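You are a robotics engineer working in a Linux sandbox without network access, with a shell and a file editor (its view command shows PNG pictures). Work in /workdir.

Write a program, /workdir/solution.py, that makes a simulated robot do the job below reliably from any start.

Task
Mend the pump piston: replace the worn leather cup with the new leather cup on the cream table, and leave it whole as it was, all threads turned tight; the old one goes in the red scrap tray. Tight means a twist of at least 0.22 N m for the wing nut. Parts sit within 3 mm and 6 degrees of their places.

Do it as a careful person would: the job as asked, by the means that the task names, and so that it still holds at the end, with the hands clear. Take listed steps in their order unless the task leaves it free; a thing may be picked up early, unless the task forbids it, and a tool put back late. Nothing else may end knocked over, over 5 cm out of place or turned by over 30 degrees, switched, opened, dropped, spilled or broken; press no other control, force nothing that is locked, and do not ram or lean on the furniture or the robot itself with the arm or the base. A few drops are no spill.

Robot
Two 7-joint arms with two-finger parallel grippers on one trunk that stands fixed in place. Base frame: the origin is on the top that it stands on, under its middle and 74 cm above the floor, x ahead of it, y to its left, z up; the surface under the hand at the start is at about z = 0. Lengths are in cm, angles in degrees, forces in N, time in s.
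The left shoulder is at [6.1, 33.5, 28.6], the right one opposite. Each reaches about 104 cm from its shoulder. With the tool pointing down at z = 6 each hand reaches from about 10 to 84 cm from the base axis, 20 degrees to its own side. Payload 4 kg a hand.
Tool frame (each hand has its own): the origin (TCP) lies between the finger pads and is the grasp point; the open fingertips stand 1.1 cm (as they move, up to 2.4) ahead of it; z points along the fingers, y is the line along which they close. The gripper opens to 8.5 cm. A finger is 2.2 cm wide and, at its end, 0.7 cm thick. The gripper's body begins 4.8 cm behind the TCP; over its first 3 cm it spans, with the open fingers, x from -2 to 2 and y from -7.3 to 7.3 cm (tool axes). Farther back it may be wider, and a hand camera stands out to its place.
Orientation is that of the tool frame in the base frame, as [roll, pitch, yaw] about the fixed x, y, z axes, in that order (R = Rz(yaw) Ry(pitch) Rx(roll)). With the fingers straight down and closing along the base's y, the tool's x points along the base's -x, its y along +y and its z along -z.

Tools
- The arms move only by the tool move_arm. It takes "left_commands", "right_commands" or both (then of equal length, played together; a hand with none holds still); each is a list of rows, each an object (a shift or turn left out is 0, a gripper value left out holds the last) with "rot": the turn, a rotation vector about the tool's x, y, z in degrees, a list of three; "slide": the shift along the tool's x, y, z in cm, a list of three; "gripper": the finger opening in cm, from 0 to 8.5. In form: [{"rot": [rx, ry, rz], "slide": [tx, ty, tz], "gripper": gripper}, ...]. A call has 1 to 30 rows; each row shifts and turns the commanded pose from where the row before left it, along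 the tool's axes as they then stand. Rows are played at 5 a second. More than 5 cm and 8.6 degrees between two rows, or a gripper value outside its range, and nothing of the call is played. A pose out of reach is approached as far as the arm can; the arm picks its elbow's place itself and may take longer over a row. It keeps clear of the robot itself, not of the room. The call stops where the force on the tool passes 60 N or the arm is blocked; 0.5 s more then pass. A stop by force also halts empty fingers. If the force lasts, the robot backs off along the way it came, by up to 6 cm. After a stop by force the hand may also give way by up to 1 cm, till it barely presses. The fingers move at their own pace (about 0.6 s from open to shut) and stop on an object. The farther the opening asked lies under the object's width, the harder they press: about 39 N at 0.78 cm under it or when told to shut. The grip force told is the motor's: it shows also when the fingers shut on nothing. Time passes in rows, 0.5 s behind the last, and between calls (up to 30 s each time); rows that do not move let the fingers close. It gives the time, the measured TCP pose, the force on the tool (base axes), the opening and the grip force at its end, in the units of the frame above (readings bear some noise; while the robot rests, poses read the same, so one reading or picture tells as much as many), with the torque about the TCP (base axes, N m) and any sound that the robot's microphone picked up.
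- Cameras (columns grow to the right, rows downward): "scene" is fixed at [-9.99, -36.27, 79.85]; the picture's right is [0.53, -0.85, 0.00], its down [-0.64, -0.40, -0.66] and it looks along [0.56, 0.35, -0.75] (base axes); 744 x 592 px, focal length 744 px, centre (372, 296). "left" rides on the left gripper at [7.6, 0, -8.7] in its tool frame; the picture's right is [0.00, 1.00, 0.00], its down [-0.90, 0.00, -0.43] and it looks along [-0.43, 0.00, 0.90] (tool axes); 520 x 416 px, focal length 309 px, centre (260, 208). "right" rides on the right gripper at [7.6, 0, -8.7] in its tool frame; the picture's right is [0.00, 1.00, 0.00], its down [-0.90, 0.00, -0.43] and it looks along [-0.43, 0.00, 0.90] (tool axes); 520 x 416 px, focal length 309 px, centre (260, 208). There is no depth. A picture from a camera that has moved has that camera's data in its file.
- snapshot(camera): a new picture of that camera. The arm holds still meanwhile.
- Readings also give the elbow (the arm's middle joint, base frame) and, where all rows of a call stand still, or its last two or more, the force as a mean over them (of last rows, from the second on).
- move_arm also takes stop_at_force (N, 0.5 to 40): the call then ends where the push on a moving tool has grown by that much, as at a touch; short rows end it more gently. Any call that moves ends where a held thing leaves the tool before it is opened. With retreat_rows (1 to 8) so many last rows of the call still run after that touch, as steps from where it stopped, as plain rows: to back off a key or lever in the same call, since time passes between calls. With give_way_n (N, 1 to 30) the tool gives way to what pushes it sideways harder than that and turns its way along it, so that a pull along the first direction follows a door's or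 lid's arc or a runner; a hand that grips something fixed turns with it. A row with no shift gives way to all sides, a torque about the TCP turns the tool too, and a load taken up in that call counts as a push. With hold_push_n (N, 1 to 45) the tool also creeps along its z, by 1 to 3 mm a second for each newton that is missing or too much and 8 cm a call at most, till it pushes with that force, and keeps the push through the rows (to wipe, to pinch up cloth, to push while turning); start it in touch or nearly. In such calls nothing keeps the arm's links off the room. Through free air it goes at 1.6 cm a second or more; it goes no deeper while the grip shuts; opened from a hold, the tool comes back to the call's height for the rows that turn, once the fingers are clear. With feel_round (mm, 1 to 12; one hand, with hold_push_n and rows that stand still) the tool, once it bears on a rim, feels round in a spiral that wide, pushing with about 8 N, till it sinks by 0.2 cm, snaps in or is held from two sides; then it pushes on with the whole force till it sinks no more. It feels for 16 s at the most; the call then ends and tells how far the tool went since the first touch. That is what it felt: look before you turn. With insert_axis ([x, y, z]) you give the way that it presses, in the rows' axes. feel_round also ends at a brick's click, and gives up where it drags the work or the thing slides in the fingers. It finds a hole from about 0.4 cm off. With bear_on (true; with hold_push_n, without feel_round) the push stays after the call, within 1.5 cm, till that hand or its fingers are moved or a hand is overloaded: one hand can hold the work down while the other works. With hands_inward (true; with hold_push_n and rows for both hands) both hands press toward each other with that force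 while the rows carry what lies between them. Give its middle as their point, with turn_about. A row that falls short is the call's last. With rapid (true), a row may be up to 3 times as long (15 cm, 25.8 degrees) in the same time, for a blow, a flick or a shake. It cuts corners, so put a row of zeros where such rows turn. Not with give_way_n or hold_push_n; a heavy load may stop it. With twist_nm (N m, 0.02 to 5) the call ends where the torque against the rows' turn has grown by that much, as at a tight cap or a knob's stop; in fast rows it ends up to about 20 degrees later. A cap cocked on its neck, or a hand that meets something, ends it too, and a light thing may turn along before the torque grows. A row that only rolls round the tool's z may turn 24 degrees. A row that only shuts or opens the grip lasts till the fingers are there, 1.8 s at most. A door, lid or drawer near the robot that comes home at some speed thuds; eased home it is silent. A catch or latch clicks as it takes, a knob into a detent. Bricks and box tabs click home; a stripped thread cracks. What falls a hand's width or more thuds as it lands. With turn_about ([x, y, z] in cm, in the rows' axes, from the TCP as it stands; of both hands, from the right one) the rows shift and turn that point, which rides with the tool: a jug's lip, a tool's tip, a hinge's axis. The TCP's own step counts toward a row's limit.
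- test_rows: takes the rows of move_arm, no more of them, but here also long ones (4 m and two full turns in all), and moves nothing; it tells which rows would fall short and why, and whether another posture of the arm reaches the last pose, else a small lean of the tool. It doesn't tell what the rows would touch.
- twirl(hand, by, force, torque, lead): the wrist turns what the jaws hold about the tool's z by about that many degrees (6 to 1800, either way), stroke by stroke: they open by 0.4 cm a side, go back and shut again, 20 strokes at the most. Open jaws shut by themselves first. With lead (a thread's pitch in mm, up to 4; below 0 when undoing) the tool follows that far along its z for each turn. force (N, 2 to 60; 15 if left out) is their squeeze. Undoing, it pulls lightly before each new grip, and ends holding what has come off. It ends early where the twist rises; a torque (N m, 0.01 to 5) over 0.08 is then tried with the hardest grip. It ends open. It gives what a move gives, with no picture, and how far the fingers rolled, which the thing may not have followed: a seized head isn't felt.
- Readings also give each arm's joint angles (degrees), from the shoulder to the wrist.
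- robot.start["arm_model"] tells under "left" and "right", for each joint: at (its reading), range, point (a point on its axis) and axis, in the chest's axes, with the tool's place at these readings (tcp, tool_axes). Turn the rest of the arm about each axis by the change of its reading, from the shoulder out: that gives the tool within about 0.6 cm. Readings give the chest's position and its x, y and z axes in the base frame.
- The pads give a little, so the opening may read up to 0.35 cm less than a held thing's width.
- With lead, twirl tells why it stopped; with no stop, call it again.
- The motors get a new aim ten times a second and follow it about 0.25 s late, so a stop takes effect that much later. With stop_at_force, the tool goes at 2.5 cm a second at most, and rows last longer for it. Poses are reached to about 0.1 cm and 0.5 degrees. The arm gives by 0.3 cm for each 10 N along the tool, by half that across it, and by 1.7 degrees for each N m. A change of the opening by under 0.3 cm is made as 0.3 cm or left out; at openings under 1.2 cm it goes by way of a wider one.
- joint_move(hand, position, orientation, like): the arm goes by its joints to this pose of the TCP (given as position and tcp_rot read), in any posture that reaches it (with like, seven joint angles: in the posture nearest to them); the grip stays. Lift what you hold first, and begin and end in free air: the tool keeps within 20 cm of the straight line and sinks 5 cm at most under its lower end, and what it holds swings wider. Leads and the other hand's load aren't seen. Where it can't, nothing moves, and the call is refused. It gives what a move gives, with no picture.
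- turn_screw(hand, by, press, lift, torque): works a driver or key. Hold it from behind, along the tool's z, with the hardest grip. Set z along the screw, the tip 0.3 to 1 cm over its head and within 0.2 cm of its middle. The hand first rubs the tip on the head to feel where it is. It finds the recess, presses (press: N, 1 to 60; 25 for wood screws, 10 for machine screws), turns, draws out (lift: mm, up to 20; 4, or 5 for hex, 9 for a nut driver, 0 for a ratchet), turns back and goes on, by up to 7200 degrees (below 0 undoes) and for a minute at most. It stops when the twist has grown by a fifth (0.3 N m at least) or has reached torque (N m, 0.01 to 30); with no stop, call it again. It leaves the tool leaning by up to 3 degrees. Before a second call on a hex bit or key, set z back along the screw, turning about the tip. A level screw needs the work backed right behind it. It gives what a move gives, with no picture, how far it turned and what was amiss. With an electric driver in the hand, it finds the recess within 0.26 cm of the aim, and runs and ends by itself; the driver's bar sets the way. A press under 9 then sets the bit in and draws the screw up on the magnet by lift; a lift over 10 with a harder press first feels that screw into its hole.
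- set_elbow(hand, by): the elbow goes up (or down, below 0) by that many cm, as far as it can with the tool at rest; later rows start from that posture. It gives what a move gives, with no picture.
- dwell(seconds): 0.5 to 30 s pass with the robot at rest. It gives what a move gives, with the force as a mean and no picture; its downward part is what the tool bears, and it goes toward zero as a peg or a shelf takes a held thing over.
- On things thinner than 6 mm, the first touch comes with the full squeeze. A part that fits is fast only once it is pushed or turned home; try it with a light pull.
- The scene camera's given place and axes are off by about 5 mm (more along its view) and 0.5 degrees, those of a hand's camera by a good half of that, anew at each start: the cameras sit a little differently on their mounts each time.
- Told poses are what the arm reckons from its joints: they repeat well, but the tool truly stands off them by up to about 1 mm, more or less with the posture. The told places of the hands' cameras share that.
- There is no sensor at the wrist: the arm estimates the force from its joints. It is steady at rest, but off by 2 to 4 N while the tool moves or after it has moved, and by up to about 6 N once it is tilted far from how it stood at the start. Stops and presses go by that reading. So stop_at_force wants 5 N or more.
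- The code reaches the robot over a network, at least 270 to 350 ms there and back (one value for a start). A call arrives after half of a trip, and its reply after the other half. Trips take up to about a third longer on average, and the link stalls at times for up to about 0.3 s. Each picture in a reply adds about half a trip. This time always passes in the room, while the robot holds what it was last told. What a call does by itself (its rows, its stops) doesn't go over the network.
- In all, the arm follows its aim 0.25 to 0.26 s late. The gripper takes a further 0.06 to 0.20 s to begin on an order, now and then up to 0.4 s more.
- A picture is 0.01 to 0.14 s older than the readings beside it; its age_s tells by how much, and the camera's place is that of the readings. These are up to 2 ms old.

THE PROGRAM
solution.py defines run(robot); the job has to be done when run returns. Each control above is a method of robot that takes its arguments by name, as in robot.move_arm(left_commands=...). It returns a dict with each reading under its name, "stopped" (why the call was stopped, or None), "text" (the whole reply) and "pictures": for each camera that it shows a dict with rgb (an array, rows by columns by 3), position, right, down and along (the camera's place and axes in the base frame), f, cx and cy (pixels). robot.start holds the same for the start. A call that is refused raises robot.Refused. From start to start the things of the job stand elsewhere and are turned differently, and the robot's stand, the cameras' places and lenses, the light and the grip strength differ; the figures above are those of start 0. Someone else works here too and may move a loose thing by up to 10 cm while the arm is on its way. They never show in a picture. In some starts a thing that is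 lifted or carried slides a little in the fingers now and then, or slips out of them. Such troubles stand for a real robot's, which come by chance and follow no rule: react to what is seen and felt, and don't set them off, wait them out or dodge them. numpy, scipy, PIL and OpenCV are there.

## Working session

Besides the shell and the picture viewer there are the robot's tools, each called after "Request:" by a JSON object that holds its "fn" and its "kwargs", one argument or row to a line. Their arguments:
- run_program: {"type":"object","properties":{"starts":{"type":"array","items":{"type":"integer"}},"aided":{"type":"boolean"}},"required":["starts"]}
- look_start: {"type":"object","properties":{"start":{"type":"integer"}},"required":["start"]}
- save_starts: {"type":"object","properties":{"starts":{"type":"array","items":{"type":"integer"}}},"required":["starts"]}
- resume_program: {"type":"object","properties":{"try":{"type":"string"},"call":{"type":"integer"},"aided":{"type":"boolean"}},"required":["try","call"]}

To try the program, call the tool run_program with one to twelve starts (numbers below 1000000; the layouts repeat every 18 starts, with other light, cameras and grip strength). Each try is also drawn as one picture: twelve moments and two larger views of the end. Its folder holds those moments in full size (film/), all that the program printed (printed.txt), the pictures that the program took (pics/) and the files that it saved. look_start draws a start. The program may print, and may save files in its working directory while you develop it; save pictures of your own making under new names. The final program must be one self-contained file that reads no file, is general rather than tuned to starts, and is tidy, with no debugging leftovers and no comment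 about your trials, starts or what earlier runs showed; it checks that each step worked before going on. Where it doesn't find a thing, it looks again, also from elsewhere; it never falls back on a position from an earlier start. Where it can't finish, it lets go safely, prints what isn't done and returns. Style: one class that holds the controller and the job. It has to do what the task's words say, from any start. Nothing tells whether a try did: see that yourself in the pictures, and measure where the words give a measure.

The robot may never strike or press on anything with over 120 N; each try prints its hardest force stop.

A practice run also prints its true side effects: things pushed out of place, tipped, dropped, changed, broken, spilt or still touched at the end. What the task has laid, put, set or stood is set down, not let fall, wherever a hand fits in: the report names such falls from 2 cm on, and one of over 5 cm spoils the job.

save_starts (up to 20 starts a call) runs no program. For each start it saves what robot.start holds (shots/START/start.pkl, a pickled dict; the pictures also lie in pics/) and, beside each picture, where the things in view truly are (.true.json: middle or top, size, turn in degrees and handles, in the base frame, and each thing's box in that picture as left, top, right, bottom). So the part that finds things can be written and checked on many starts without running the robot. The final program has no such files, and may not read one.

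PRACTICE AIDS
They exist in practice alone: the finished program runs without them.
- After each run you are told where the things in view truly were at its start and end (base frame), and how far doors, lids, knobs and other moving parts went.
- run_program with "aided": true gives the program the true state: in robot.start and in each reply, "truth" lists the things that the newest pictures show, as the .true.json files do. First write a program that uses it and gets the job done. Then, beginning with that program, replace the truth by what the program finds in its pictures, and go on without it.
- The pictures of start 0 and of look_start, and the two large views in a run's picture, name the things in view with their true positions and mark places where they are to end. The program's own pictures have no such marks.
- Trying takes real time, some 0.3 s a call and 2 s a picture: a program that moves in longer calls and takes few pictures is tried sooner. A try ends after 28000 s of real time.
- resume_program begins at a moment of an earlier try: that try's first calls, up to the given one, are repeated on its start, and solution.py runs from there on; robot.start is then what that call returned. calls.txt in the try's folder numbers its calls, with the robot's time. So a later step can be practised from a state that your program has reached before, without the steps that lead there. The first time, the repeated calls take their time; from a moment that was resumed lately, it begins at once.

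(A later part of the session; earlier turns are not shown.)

Request:
{"fn": "run_program", "kwargs": {
  "starts": [0,1],
  "aided": true
}}

```text
start 0: the program ran to its end; ended at 846 s after 384 calls; force stops 0; side effects: none; picture: runs/013_start0/film.png
truly, at the start (base frame, cm): leather cup middle [35.0, -6.5, 5.0], turned 0.0 degrees; piston spacer middle [35.0, -6.5, 5.7], turned 0.0 degrees; leather cup middle [12.2, -1.9, 0.8], turned -97.0 degrees; brass follower middle [35.0, -6.5, 8.4], turned 0.0 degrees; wing nut middle [35.0, -6.5, 10.6], turned 0.0 degrees; worn leather cup middle [35.0, -6.5, 7.6], turned 0.0 degrees; pump scrap top [62.0, -1.5, 0.4], turned 0.0 degrees; leaflet middle [46.0, 28.8, 13.3], turned -10.0 degrees; red scrap tray middle [62.0, -1.5, 1.2], turned 0.0 degrees
truly, at the end (base frame, cm): leather cup middle [35.0, -6.5, 5.0], turned 0.0 degrees; piston spacer middle [35.0, -6.5, 5.7], turned 0.0 degrees; leather cup middle [35.0, -6.5, 7.6], turned -124.0 degrees; brass follower middle [35.0, -6.5, 8.4], turned -3.0 degrees; wing nut middle [35.0, -6.5, 10.6], turned -66.0 degrees; worn leather cup middle [62.6, -1.0, 1.2], turned 15.0 degrees; pump scrap top [62.0, -1.5, 0.4], turned 0.0 degrees; leaflet middle [46.0, 28.8, 13.3], turned -10.0 degrees; red scrap tray middle [62.0, -1.5, 1.2], turned 0.0 degrees
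The piston is mended and the worn cup lies in the tray.

start 1: the program ran to its end; ended at 793 s after 370 calls; force stops 0; side effects: none; picture: runs/013_start1/film.png
truly, at the start (base frame, cm): leather cup middle [45.0, -1.5, 5.0], turned 0.0 degrees; piston spacer middle [45.0, -1.5, 5.7], turned 0.0 degrees; leather cup middle [38.5, 9.1, 0.8], turned -85.0 degrees; brass follower middle [45.0, -1.5, 8.4], turned 0.0 degrees; wing nut middle [45.0, -1.5, 10.6], turned 0.0 degrees; worn leather cup middle [45.0, -1.5, 7.6], turned 0.0 degrees; pump scrap top [72.0, 3.5, 0.4], turned 0.0 degrees; leaflet middle [36.6, 32.4, 13.3], turned -12.0 degrees
truly, at the end (base frame, cm): leather cup middle [45.0, -1.5, 5.0], turned -1.0 degrees; piston spacer middle [45.0, -1.5, 5.7], turned -1.0 degrees; leather cup middle [45.0, -1.5, 7.6], turned -123.0 degrees; brass follower middle [45.0, -1.5, 8.4], turned -8.0 degrees; wing nut middle [45.0, -1.5, 10.6], turned -69.0 degrees; worn leather cup middle [72.3, 3.4, 1.2], turned -1.0 degrees; pump scrap top [72.0, 3.5, 0.4], turned 0.0 degrees; leaflet middle [36.6, 32.4, 13.3], turned -12.0 degrees; red scrap tray middle [72.0, 3.5, 1.2], turned 0.0 degrees
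The piston is mended and the worn cup lies in the tray.
```

```bash
cd /workdir && wc runs/013_start0/log.txt && cut -c1-210 runs/013_start0/log.txt | sed -n 1,210p
```

```text
  714 10297 56014 runs/013_start0/log.txt
> survey
 #1 l30 2.7 [41.55, 16.12, 41.93] y-57 l10 F [-0.7, -0.4, 0.1] Mz 0.01 g 1.99 0.1 j7 175.4 el [31, 38, 62] ['left hand out of reach, approached as far as the arm can: row 9 (row 9: joint 6, 7 at its end (1 is a
 > search piston (view)
  > find view piston
   = identify piston (89.50,34.00,0.00) -> (<88.63,34.30,0.00 y32 t0.0>,0.11)
   = identify piston (31.50,-6.00,0.00) -> (<34.07,-5.49,-0.00 y-1 t0.0>,0.46)
   = coloured piston <34.07,-5.49,-0.00 y-1 t0.0> -> 0.51
  = find -> <34.07,-5.49,-0.00 y-1 t0.0>
 > locate piston None (31.00) 0
  #2 r19 9.3 [34.09, -5.37, 31.43] y-135 l15 F [-0.2, -1.8, -0.1] Mz 0.03 g 8.53 0.1 j7 -4.6 el [9, -34, 70] 
  #3 r2 10.5 [34.07, -5.52, 31.03] y-135 l15 F [1.0, -0.7, 0.5] Mz 0.16 g 8.53 0.0 j7 -4.3 el [9, -34, 70] 
    T leather cup [12.2, -1.9, 0.8] y -97.0 t 0
    T brass follower [35.0, -6.5, 8.4] y 0.0 t 0
    T wing nut [35.0, -6.5, 10.6] y 0.0 t 0
    T worn leather cup [35.0, -6.5, 7.6] y 0.0 t 0
    T red scrap tray [62.0, -1.5, 1.2] y 0.0 t 0
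  #4 snap right
  > find view piston
   = identify piston (34.07,-5.49,0.00) -> (<35.12,-6.64,0.00 y0 t0.0>,0.46)
   = coloured piston <35.12,-6.64,0.00 y0 t0.0> -> 0.50
  = find -> <35.12,-6.64,0.00 y0 t0.0>
  #5 r2 13.2 [35.05, -6.84, 30.89] y-137 l15 F [-0.8, -0.2, -0.7] Mz 0.1 g 8.53 0.0 j7 -3.6 el [9, -34, 71] 
  #6 snap right
  > find view piston
   = identify piston (35.12,-6.64,0.00) -> (<35.15,-6.66,0.00 y0 t0.0>,0.47)
   = coloured piston <35.15,-6.66,0.00 y0 t0.0> -> 0.50
  = find -> <35.15,-6.66,0.00 y0 t0.0>
 = locate -> <35.15,-6.66,0.00 y0 t0.0>
 #7 r21 19.7 [35.1, -6.87, 30.96] y73 l0 F [0.3, -0.2, 0.3] Mz 0.03 g 8.53 0.1 j7 -154.4 el [15, -30, 70] 
 #8 r2 21.0 [35.1, -6.64, 30.98] y72 l0 F [0.2, 0.0, -0.3] Mz -0.06 g 8.53 0.0 j7 -155.6 el [15, -30, 70] 
 #9 snap right
 #10 r9 24.3 [35.11, -6.59, 30.97] y133 l0 F [-0.3, -0.2, 0.3] Mz 0.05 g 8.53 0.1 j7 -98.2 el [17, -31, 69] 
 #11 r2 25.6 [35.16, -6.68, 30.99] y132 l0 F [-0.3, 0.1, -0.2] Mz 0.1 g 8.53 0.0 j7 -98.6 el [16, -31, 69] 
 #12 snap right
 #13 r9 28.9 [35.03, -6.67, 31.01] y-168 l0 F [0.8, -0.5, -0.3] Mz 0.04 g 8.53 0.0 j7 -42.8 el [18, -32, 69] 
 #14 r2 30.2 [35.15, -6.67, 31.03] y-167 l0 F [0.0, -0.8, -1.0] Mz 0.11 g 8.53 0.1 j7 -42.8 el [18, -32, 69] 
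 #15 snap right
 #16 r9 33.5 [35.02, -6.79, 31.0] y-108 l0 F [0.3, 0.3, 0.0] Mz 0.02 g 8.53 0.1 j7 10.6 el [21, -34, 68] 
 #17 r2 34.8 [35.18, -6.64, 30.97] y-107 l0 F [-0.8, 0.5, 0.3] Mz 0.09 g 8.53 0.1 j7 10.9 el [21, -34, 68] 
 #18 snap right
 #19 r9 38.1 [35.17, -6.79, 30.97] y-47 l0 F [0.3, 0.4, -0.1] Mz 0.1 g 8.53 0.1 j7 60.1 el [26, -37, 65] 
 #20 r2 39.4 [35.08, -6.7, 31.06] y-47 l0 F [0.5, -0.2, -0.4] Mz -0.01 g 8.53 0.1 j7 59.9 el [26, -37, 65] 
 #21 snap right
 #22 r9 42.7 [35.25, -6.69, 31.01] y13 l0 F [-0.1, -0.5, 0.3] Mz 0.04 g 8.53 0.2 j7 106.6 el [33, -38, 60] 
 #23 r2 44.0 [35.11, -6.66, 31.01] y13 l0 F [0.3, -1.2, 0.6] Mz 0.05 g 8.53 0.0 j7 107.0 el [33, -38, 60] 
 #24 snap right
 #25 r9 47.3 [35.22, -6.61, 31.08] y-47 l0 F [-0.1, 0.1, 0.1] Mz 0.11 g 8.53 0.1 j7 59.5 el [27, -37, 65] 
 #26 r5 49.2 [35.07, -6.67, 17.89] y-47 l0 F [-0.2, -0.6, 1.3] Mz 0.19 g 8.53 0.0 j7 50.7 el [32, -35, 62] 
 #27 snap right
 #28 r12 53.1 [35.25, -6.67, 17.96] y-138 l0 F [0.5, 0.5, 0.6] Mz -0.02 g 8.53 0.0 j7 -21.5 el [24, -30, 66] 
 #29 r2 54.3 [35.15, -6.74, 17.96] y-137 l0 F [0.6, 0.2, 0.9] Mz 0.06 g 8.53 0.1 j7 -21.4 el [24, -31, 66] 
 #30 snap right
 #31 r12 58.3 [35.06, -6.74, 17.95] y133 l0 F [0.8, -0.1, 0.5] Mz 0.03 g 8.53 0.1 j7 -99.4 el [20, -27, 68] 
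 #32 r2 59.6 [35.16, -6.7, 18.04] y133 l0 F [0.8, -1.0, -0.2] Mz -0.06 g 8.53 0.1 j7 -99.3 el [20, -27, 68] 
 #33 snap right
 = fit (<35.05,-6.57,0.00 y0 t0.0>,0.48,<-0.09,-0.16,0.13 y-0 t0.3>) in tool 
 > search scrap tray (view,view,view,view,view,view)
  > find view scrap tray
   = identify scrap tray (62.50,-1.00,0.00) -> (<61.98,-1.66,0.00 y0 t0.0>,0.52)
   = coloured scrap tray <61.98,-1.66,0.00 y0 t0.0> -> 0.91
  = find -> <61.98,-1.66,0.00 y0 t0.0>
 > locate scrap tray None (31.00) 0
  #34 r5 64.9 [35.15, -6.78, 30.99] y133 l0 F [-0.3, 0.4, 0.5] Mz 0.0 g 8.53 0.0 j7 -94.7 el [15, -30, 70] 
  #35 r12 68.3 [58.28, -3.79, 30.99] y-150 l15 F [-0.2, -0.8, 0.3] Mz 0.07 g 8.53 0.0 j7 -13.7 el [29, -30, 64] 
  #36 r2 69.6 [58.25, -3.68, 30.97] y-150 l15 F [-0.2, -1.1, -0.2] Mz 0.06 g 8.53 0.0 j7 -13.8 el [29, -30, 64] 
  #37 snap right
  > find view scrap tray
   = identify scrap tray (61.98,-1.66,0.00) -> (<62.27,-1.21,0.00 y-0 t0.0>,0.56)
   = coloured scrap tray <62.27,-1.21,0.00 y-0 t0.0> -> 0.90
  = find -> <62.27,-1.21,0.00 y-0 t0.0>
 = locate -> <62.27,-1.21,0.00 y-0 t0.0>
 > search new cup (view,view,view,view,view,view)
  > find view new cup
   = identify new cup (12.00,-1.50,0.00) -> (<12.39,-1.95,-0.00 y-0 t0.0>,0.55)
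   = coloured new cup <12.39,-1.95,-0.00 y-0 t0.0> -> 0.89
  = find -> <12.39,-1.95,-0.00 y-0 t0.0>
 > locate new cup None (31.00) 0
  #38 r13 74.3 [12.23, -2.1, 30.93] y-101 l14 F [1.1, 0.1, -0.4] Mz 0.09 g 8.53 0.0 j7 25.5 el [-6, -35, 69] 
  #39 r2 75.7 [12.45, -1.99, 31.06] y-101 l15 F [0.5, 1.1, 0.2] Mz 0.01 g 8.53 0.1 j7 26.3 el [-6, -35, 69] 
  #40 snap right
  > find view new cup
   = identify new cup (12.39,-1.95,0.00) -> (<12.26,-1.68,1.60 y-180 t180.0>,0.53)
   = coloured new cup <12.26,-1.68,1.60 y-180 t180.0> -> 0.87
  = find -> <12.26,-1.68,1.60 y-180 t180.0>
 = locate -> <12.26,-1.68,1.60 y-180 t180.0>
> set_aside wing nut
 > on_rod wing nut
  #41 r8 78.9 [35.08, -6.65, 30.93] y-137 l0 F [-0.1, -0.1, 0.7] Mz 0.1 g 4.51 0.0 j7 -15.4 el [20, -33, 68] 
  #42 r5 80.8 [35.05, -6.6, 17.44] y-137 l0 F [-0.1, -0.4, 1.3] Mz 0.19 g 4.51 0.1 j7 -25.6 el [26, -31, 66] 
  #43 snap right
  = fit (<35.05,-6.57,9.53 y-180 t0.0>,0.47,<0.00,0.00,0.00 y-0 t0.0>) in tool 
  = coloured wing nut <35.05,-6.57,9.53 y-180 t0.0> -> 0.72
 = on_rod -> <35.05,-6.57,9.53 y-180 t0.0>
 > take_off wing nut <35.05,-6.57,9.53 y-180 t0.0> 0
  > unscrew <35.05,-6.57,9.53 y-180 t0.0>
   #44 r7 83.9 [34.95, -6.72, 17.46] y180 l0 F [-0.4, -0.6, -0.4] Mz 0.07 g 6.45 0.1 j7 -60.4 el [23, -29, 67] 
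   #45 r2 85.1 [35.01, -6.64, 15.03] y-179 l0 F [-0.1, -0.6, 0.3] Mz 0.24 g 6.45 0.0 j7 -61.1 el [24, -28, 66] 
   #46 r7 87.4 [35.06, -6.57, 12.14] y-180 l0 F [0.0, -0.5, 0.1] Mz 0.03 g 6.45 0.1 j7 -64.7 el [26, -27, 65] stop_at_force=10 
   #47 r1 88.4 [35.07, -6.57, 12.16] y-180 l0 F [-0.1, -0.6, 0.1] Mz 0.04 g 6.45 0.0 j7 -64.7 el [26, -27, 65] 
   #48 r2 89.7 [35.07, -6.57, 12.16] y-180 l0 F [-0.1, -0.6, 0.1] Mz 0.05 g 6.45 0.1 j7 -64.7 el [26, -27, 65] stop_at_force=20 
   #49 r1 91.4 [35.07, -6.61, 12.16] y-180 l0 F [0.0, -1.8, 0.4] Mz 0.01 g 2.08 39.1 j7 -64.7 el [26, -27, 65] 
   #50 r20 96.3 [34.92, -6.52, 12.24] y-27 l0 F [-4.7, -4.0, 4.1] Mz -0.06 g 2.08 38.3 j7 59.3 el [37, -35, 57] 
   > nut_is_free
    #51 r3 97.8 [34.92, -6.52, 12.24] y-27 l0 F [-4.0, -2.2, -2.6] Mz -0.03 g 2.08 38.7 j7 59.4 el [37, -35, 57] 
    #52 r1 98.9 [34.92, -6.52, 12.24] y-27 l0 F [-4.6, -3.5, 2.2] Mz -0.03 g 2.08 38.4 j7 59.4 el [37, -35, 57] 
   = nut_is_free -> False
   #53 r1 100.8 [34.96, -6.51, 12.24] y-27 l0 F [0.3, -0.9, 1.4] Mz 0.01 g 6.45 0.0 j7 59.7 el [37, -35, 57] 
   #54 r23 106.3 [35.14, -6.37, 12.09] y152 l0 F [0.4, -0.3, 0.2] Mz 0.11 g 6.45 0.0 j7 -86.5 el [24, -26, 66] stop_at_force=20 
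   #55 r2 107.5 [35.03, -6.6, 12.35] y153 l0 F [-0.2, 0.1, 0.2] Mz -0.05 g 6.45 0.0 j7 -85.5 el [24, -26, 66] stop_at_force=20 
   #56 r2 108.9 [35.02, -6.57, 12.22] y153 l0 F [-0.1, 0.2, -0.5] Mz -0.06 g 6.45 0.0 j7 -85.8 el [24, -25, 66] stop_at_force=20 
   #57 r1 110.5 [35.02, -6.59, 12.24] y153 l0 F [-0.6, -0.5, -0.3] Mz -0.02 g 2.08 38.4 j7 -85.8 el [24, -26, 66] 
   #58 r23 116.0 [34.97, -6.61, 12.34] y-27 l0 F [-2.6, -2.6, 3.3] Mz 0.02 g 2.08 38.5 j7 60.2 el [37, -35, 57] 
   > nut_is_free
    #59 r3 117.5 [34.97, -6.61, 12.34] y-27 l0 F [-2.1, -1.0, -4.9] Mz 0.08 g 2.08 38.8 j7 60.2 el [37, -35, 57] 
    #60 r1 118.5 [34.97, -6.61, 12.34] y-27 l0 F [-3.2, -2.9, 2.3] Mz 0.06 g 2.08 38.9 j7 60.2 el [37, -35, 57] 
   = nut_is_free -> False
   #61 r1 120.4 [35.0, -6.59, 12.35] y-27 l1 F [-0.1, -0.1, -0.6] Mz 0.04 g 6.45 0.1 j7 60.1 el [37, -35, 57] 
   #62 r23 125.8 [35.04, -6.6, 12.2] y153 l0 F [0.4, 0.0, 0.6] Mz 0.14 g 6.45 0.1 j7 -85.9 el [24, -26, 66] stop_at_force=20 
   #63 r2 127.1 [35.05, -6.6, 12.32] y153 l0 F [0.9, -0.6, 0.7] Mz 0.1 g 6.45 0.0 j7 -85.7 el [24, -26, 66] stop_at_force=20 
   #64 r1 128.8 [34.95, -6.59, 12.29] y153 l0 F [-2.2, -1.1, 2.0] Mz 0.08 g 2.08 38.6 j7 -85.8 el [24, -26, 66] 
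   #65 r23 134.3 [35.04, -6.59, 12.39] y-27 l0 F [-4.4, -5.3, 3.5] Mz -0.12 g 2.08 38.6 j7 59.7 el [37, -35, 57] 
   > nut_is_free
    #66 r3 135.8 [35.04, -6.59, 12.39] y-27 l0 F [-3.3, -3.5, -3.7] Mz -0.09 g 2.08 39.2 j7 59.8 el [37, -35, 57] 
    #67 r1 136.8 [35.04, -6.59, 12.39] y-27 l0 F [-3.7, -4.9, 1.6] Mz -0.1 g 2.08 38.6 j7 59.8 el [37, -35, 57] 
   = nut_is_free -> False
   #68 r1 139.1 [35.04, -6.58, 12.39] y-27 l0 F [0.3, -1.4, -0.2] Mz -0.1 g 6.45 0.1 j7 59.8 el [37, -35, 57] 
   #69 r23 144.6 [35.26, -6.51, 12.32] y153 l0 F [0.2, -0.4, 0.6] Mz 0.01 g 6.45 0.0 j7 -86.0 el [24, -25, 66] stop_at_force=20 
   #70 r2 145.9 [35.06, -6.51, 12.39] y153 l0 F [0.4, -0.4, 0.1] Mz -0.01 g 6.45 0.1 j7 -86.1 el [24, -26, 66] stop_at_force=20 
   #71 r2 147.2 [35.0, -6.66, 12.41] y153 l0 F [0.6, 0.3, 0.5] Mz 0.09 g 6.45 0.0 j7 -85.3 el [24, -26, 66] stop_at_force=20 
   #72 r1 148.9 [35.02, -6.62, 12.4] y153 l0 F [0.4, 0.2, 1.3] Mz 0.08 g 2.08 39.1 j7 -85.3 el [24, -26, 66] 
   #73 r23 154.4 [34.96, -6.58, 12.47] y-27 l0 F [-5.0, -2.4, 1.0] Mz -0.09 g 2.08 38.8 j7 60.0 el [37, -35, 57] 
   > nut_is_free
    #74 r3 155.9 [34.96, -6.58, 12.47] y-27 l0 F [-4.2, -1.4, -3.9] Mz -0.08 g 2.08 39.1 j7 60.1 el [37, -35, 57] 
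    #75 r1 156.9 [34.96, -6.58, 12.47] y-27 l0 F [-4.8, -2.5, 0.9] Mz -0.06 g 2.08 38.7 j7 60.1 el [37, -35, 57] 
   = nut_is_free -> False
   #76 r1 158.8 [35.0, -6.6, 12.46] y-27 l0 F [-0.1, -0.6, 0.2] Mz 0.01 g 6.4 0.0 j7 60.2 el [37, -35, 57] 
   #77 r23 164.3 [35.08, -6.53, 12.4] y152 l0 F [-0.8, 0.7, 0.6] Mz 0.1 g 6.4 0.1 j7 -86.8 el [24, -26, 66] stop_at_force=20 
   #78 r2 165.5 [35.06, -6.55, 12.53] y153 l0 F [0.0, 0.8, 0.2] Mz 0.02 g 6.4 0.0 j7 -86.3 el [24, -26, 66] stop_at_force=20 
   #79 r1 167.0 [34.98, -6.6, 12.5] y153 l0 F [-1.6, -1.9, 1.7] Mz 0.04 g 2.08 38.7 j7 -85.7 el [24, -26, 66] 
   #80 r23 172.4 [35.0, -6.6, 12.59] y-27 l0 F [-6.8, -3.8, 4.6] Mz 0.05 g 2.08 39.1 j7 60.4 el [37, -35, 57] 
   > nut_is_free
    #81 r3 173.9 [35.0, -6.6, 12.59] y-27 l0 F [-6.1, -2.3, -2.6] Mz 0.07 g 2.08 38.8 j7 60.4 el [37, -35, 57] 
    #82 r1 175.0 [35.0, -6.6, 12.59] y-27 l0 F [-7.1, -4.1, 4.6] Mz 0.06 g 2.08 38.9 j7 60.4 el [37, -35, 57] 
   = nut_is_free -> False
   #83 r1 176.9 [35.0, -6.58, 12.6] y-27 l0 F [-0.2, -0.3, 0.7] Mz 0.1 g 6.49 0.0 j7 60.3 el [37, -35, 57] 
   #84 r23 182.4 [35.28, -6.54, 12.52] y153 l0 F [0.9, -0.9, -1.4] Mz 0.0 g 6.49 0.0 j7 -85.5 el [24, -26, 66] stop_at_force=20 
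   #85 r2 183.7 [35.02, -6.55, 12.59] y153 l0 F [0.5, -1.0, -0.9] Mz 0.03 g 6.49 0.1 j7 -85.6 el [24, -26, 66] stop_at_force=20 
   #86 r1 185.3 [35.01, -6.62, 12.61] y153 l0 F [-0.6, -3.0, 0.1] Mz 0.01 g 2.08 38.5 j7 -85.6 el [24, -26, 66] 
   #87 r23 190.8 [34.99, -6.56, 12.66] y-27 l0 F [-4.2, -5.2, 3.2] Mz 0.12 g 2.08 38.7 j7 60.7 el [37, -35, 57] 
   > nut_is_free
    #88 r3 192.4 [34.99, -6.57, 12.66] y-27 l0 F [-3.5, -3.8, -3.9] Mz 0.13 g 2.08 38.8 j7 60.8 el [37, -35, 57] 
    #89 r1 193.4 [35.0, -6.57, 12.66] y-27 l0 F [-4.1, -5.5, 3.4] Mz 0.13 g 2.08 38.9 j7 60.8 el [37, -35, 57] 
   = nut_is_free -> False
   #90 r1 195.5 [35.01, -6.51, 12.67] y-27 l0 F [-0.7, 0.0, -0.9] Mz 0.09 g 6.45 0.0 j7 60.8 el [37, -35, 57] 
   #91 r23 201.0 [35.08, -6.39, 12.56] y153 l0 F [-0.3, -1.4, 0.5] Mz 0.08 g 6.45 0.0 j7 -85.6 el [24, -25, 66] stop_at_force=20 
   #92 r2 202.2 [35.03, -6.62, 12.7] y153 l0 F [-0.6, -0.4, -0.6] Mz 0.01 g 6.45 0.1 j7 -85.2 el [24, -26, 66] stop_at_force=20 
   #93 r1 203.9 [35.02, -6.65, 12.71] y153 l0 F [-0.6, -1.4, 0.0] Mz 0.04 g 2.08 39.0 j7 -85.2 el [24, -26, 66] 
   #94 r23 209.4 [34.96, -6.56, 12.78] y-27 l1 F [-6.0, -3.5, 3.1] Mz 0.0 g 2.08 38.7 j7 61.9 el [36, -35, 58] 
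   > nut_is_free
    #95 r3 210.9 [34.96, -6.56, 12.78] y-26 l1 F [-5.2, -1.0, -4.0] Mz 0.01 g 2.08 38.9 j7 61.5 el [37, -35, 57] 
    #96 r1 212.0 [34.97, -6.55, 12.78] y-26 l1 F [-5.9, -2.5, 3.1] Mz 0.0 g 2.08 39.4 j7 61.5 el [37, -35, 57] 
   = nut_is_free -> False
   #97 r1 214.1 [35.01, -6.54, 12.79] y-26 l1 F [-0.7, 0.6, 0.1] Mz 0.04 g 6.45 0.0 j7 61.7 el [37, -35, 57] 
   #98 r23 219.7 [35.12, -6.41, 12.65] y152 l1 F [-0.2, -1.1, -0.1] Mz 0.09 g 6.45 0.2 j7 -85.8 el [24, -26, 66] stop_at_force=20 
   #99 r2 221.0 [35.06, -6.65, 12.79] y153 l0 F [-0.2, -0.5, 0.3] Mz 0.05 g 6.45 0.1 j7 -84.8 el [24, -26, 66] stop_at_force=20 
   #100 r2 222.3 [35.02, -6.55, 12.8] y153 l0 F [0.3, -0.3, -0.5] Mz -0.01 g 6.45 0.1 j7 -85.0 el [24, -26, 66] stop_at_force=20 
   #101 r1 223.8 [34.98, -6.59, 12.79] y153 l1 F [-1.3, -2.0, 0.8] Mz 0.1 g 2.08 38.9 j7 -84.2 el [24, -26, 66] 
   #102 r23 229.2 [35.03, -6.6, 12.88] y-27 l0 F [-5.2, -5.1, 3.5] Mz 0.1 g 2.08 38.6 j7 60.6 el [36, -35, 58] 
   > nut_is_free
    #103 r3 230.7 [35.03, -6.6, 12.88] y-27 l0 F [-4.3, -3.7, -3.6] Mz 0.1 g 2.08 38.4 j7 60.7 el [36, -35, 58] 
    #104 r1 231.8 [35.03, -6.6, 12.88] y-27 l0 F [-5.2, -5.2, 3.5] Mz 0.1 g 2.08 38.8 j7 60.7 el [36, -35, 58] 
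   = nut_is_free -> False
   #105 r1 233.9 [35.04, -6.58, 12.88] y-27 l0 F [-0.1, -1.4, 0.2] Mz 0.12 g 6.45 0.0 j7 60.7 el [36, -35, 58] 
   #106 r23 239.3 [35.24, -6.48, 12.77] y153 l0 F [0.0, 0.2, -0.5] Mz 0.05 g 6.45 0.0 j7 -85.3 el [24, -26, 66] stop_at_force=20 
   #107 r2 240.7 [35.09, -6.61, 12.85] y153 l0 F [0.2, 0.9, -0.6] Mz 0.04 g 6.45 0.0 j7 -85.2 el [24, -26, 66] stop_at_force=20 
   #108 r1 242.4 [35.07, -6.64, 12.85] y153 l0 F [-0.6, -0.8, -0.1] Mz 0.07 g 2.08 39.3 j7 -85.2 el [24, -26, 66] 
   #109 r23 247.8 [34.93, -6.55, 12.92] y-27 l0 F [-3.2, -4.8, 3.9] Mz -0.02 g 2.08 38.9 j7 61.1 el [36, -35, 58] 
   > nut_is_free
    #110 r3 249.3 [34.93, -6.55, 12.92] y-27 l0 F [-2.1, -3.2, -3.3] Mz -0.02 g 2.08 38.2 j7 61.2 el [36, -35, 58] 
    #111 r1 250.3 [34.93, -6.55, 12.92] y-27 l0 F [-2.9, -4.9, 3.8] Mz -0.02 g 2.08 38.8 j7 61.2 el [36, -35, 58] 
   = nut_is_free -> False
   #112 r1 252.7 [34.96, -6.52, 12.93] y-27 l0 F [0.0, -0.3, 0.2] Mz 0.0 g 6.4 0.1 j7 61.4 el [36, -35, 58] 
   #113 r23 258.3 [34.95, -6.41, 12.87] y152 l0 F [-1.0, 0.4, 0.1] Mz 0.08 g 6.4 0.0 j7 -84.7 el [24, -26, 66] stop_at_force=20 
   #114 r2 259.5 [35.06, -6.6, 12.94] y153 l0 F [-1.3, -0.1, -0.2] Mz -0.04 g 6.4 0.1 j7 -84.7 el [24, -26, 66] stop_at_force=20 
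   #115 r1 261.2 [35.04, -6.63, 12.95] y153 l0 F [-2.0, -1.4, 0.1] Mz 0.02 g 2.08 38.5 j7 -84.8 el [24, -26, 66] 
   #116 r23 266.7 [34.96, -6.57, 13.01] y-27 l1 F [-5.0, -3.6, 4.4] Mz -0.04 g 2.08 38.8 j7 62.0 el [36, -35, 58] 
   > nut_is_free
    #117 r3 268.2 [34.96, -6.56, 13.01] y-27 l1 F [-3.9, -1.7, -2.9] Mz -0.01 g 2.08 39.2 j7 62.1 el [36, -35, 58] 
    #118 r1 269.2 [34.96, -6.56, 13.01] y-27 l1 F [-5.1, -3.2, 4.3] Mz -0.02 g 2.08 38.7 j7 62.1 el [36, -35, 58] 
   = nut_is_free -> False
   #119 r1 271.1 [34.97, -6.53, 13.02] y-27 l1 F [-1.0, 0.5, 0.8] Mz -0.02 g 6.45 0.1 j7 62.2 el [36, -35, 58] 
   #120 r23 276.6 [35.11, -6.43, 12.9] y153 l0 F [-0.1, 0.6, 0.4] Mz 0.05 g 6.45 0.1 j7 -84.2 el [24, -25, 66] stop_at_force=20 
   #121 r2 277.9 [35.09, -6.6, 13.08] y153 l0 F [0.1, 0.4, 0.5] Mz -0.05 g 6.45 0.1 j7 -83.7 el [24, -26, 66] stop_at_force=20 
   #122 r2 279.1 [35.06, -6.56, 13.04] y153 l0 F [0.4, -0.5, -0.3] Mz 0.05 g 6.45 0.0 j7 -83.9 el [23, -26, 66] stop_at_force=20 
   #123 r1 280.9 [35.02, -6.65, 13.0] y153 l0 F [-0.5, -3.0, 0.4] Mz 0.06 g 2.08 38.6 j7 -83.9 el [23, -26, 66] 
   #124 r23 286.5 [34.99, -6.51, 13.09] y-27 l1 F [-3.9, -3.7, 3.6] Mz 0.03 g 2.08 39.0 j7 62.4 el [36, -34, 58] 
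   > nut_is_free
    #125 r3 287.9 [34.99, -6.5, 13.21] y-27 l1 F [-4.0, -2.8, -0.3] Mz 0.04 g 2.08 38.3 j7 62.6 el [36, -35, 58] 
    #126 r1 289.0 [34.99, -6.53, 13.07] y-27 l1 F [-4.9, -3.6, 3.5] Mz 0.07 g 2.08 38.5 j7 62.5 el [36, -34, 58] 
   = nut_is_free -> False
   #127 r1 291.0 [35.01, -6.5, 13.08] y-27 l1 F [-0.6, 0.5, 0.8] Mz 0.0 g 6.45 0.1 j7 62.5 el [36, -34, 58] 
   #128 r23 296.4 [35.1, -6.4, 13.0] y153 l0 F [-0.6, 0.5, 0.6] Mz 0.07 g 6.45 0.0 j7 -83.4 el [23, -25, 66] stop_at_force=20 
   #129 r2 297.7 [35.11, -6.55, 13.08] y153 l0 F [-0.5, 0.3, -0.2] Mz 0.03 g 6.45 0.0 j7 -82.9 el [23, -25, 66] stop_at_force=20 
   #130 r2 299.0 [34.99, -6.62, 13.17] y153 l0 F [0.3, 0.1, 0.0] Mz -0.11 g 6.45 0.1 j7 -82.9 el [23, -25, 66] stop_at_force=20 
   #131 r1 300.5 [34.98, -6.62, 13.15] y153 l0 F [0.1, 0.1, -0.1] Mz -0.12 g 2.08 39.2 j7 -82.9 el [23, -25, 66] 
   #132 r23 306.0 [35.02, -6.57, 13.16] y-27 l0 F [-2.3, -1.4, 0.3] Mz 0.05 g 2.08 39.2 j7 63.1 el [36, -35, 58] 
   > nut_is_free
    #133 r3 307.4 [35.05, -6.57, 13.34] y-27 l0 F [-2.8, -2.0, -0.3] Mz 0.04 g 2.08 38.9 j7 62.7 el [36, -35, 58] 
    #134 r1 308.5 [35.06, -6.57, 13.17] y-27 l0 F [-2.2, -1.9, 1.3] Mz 0.03 g 2.08 38.5 j7 62.5 el [36, -35, 58] 
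   = nut_is_free -> False
```

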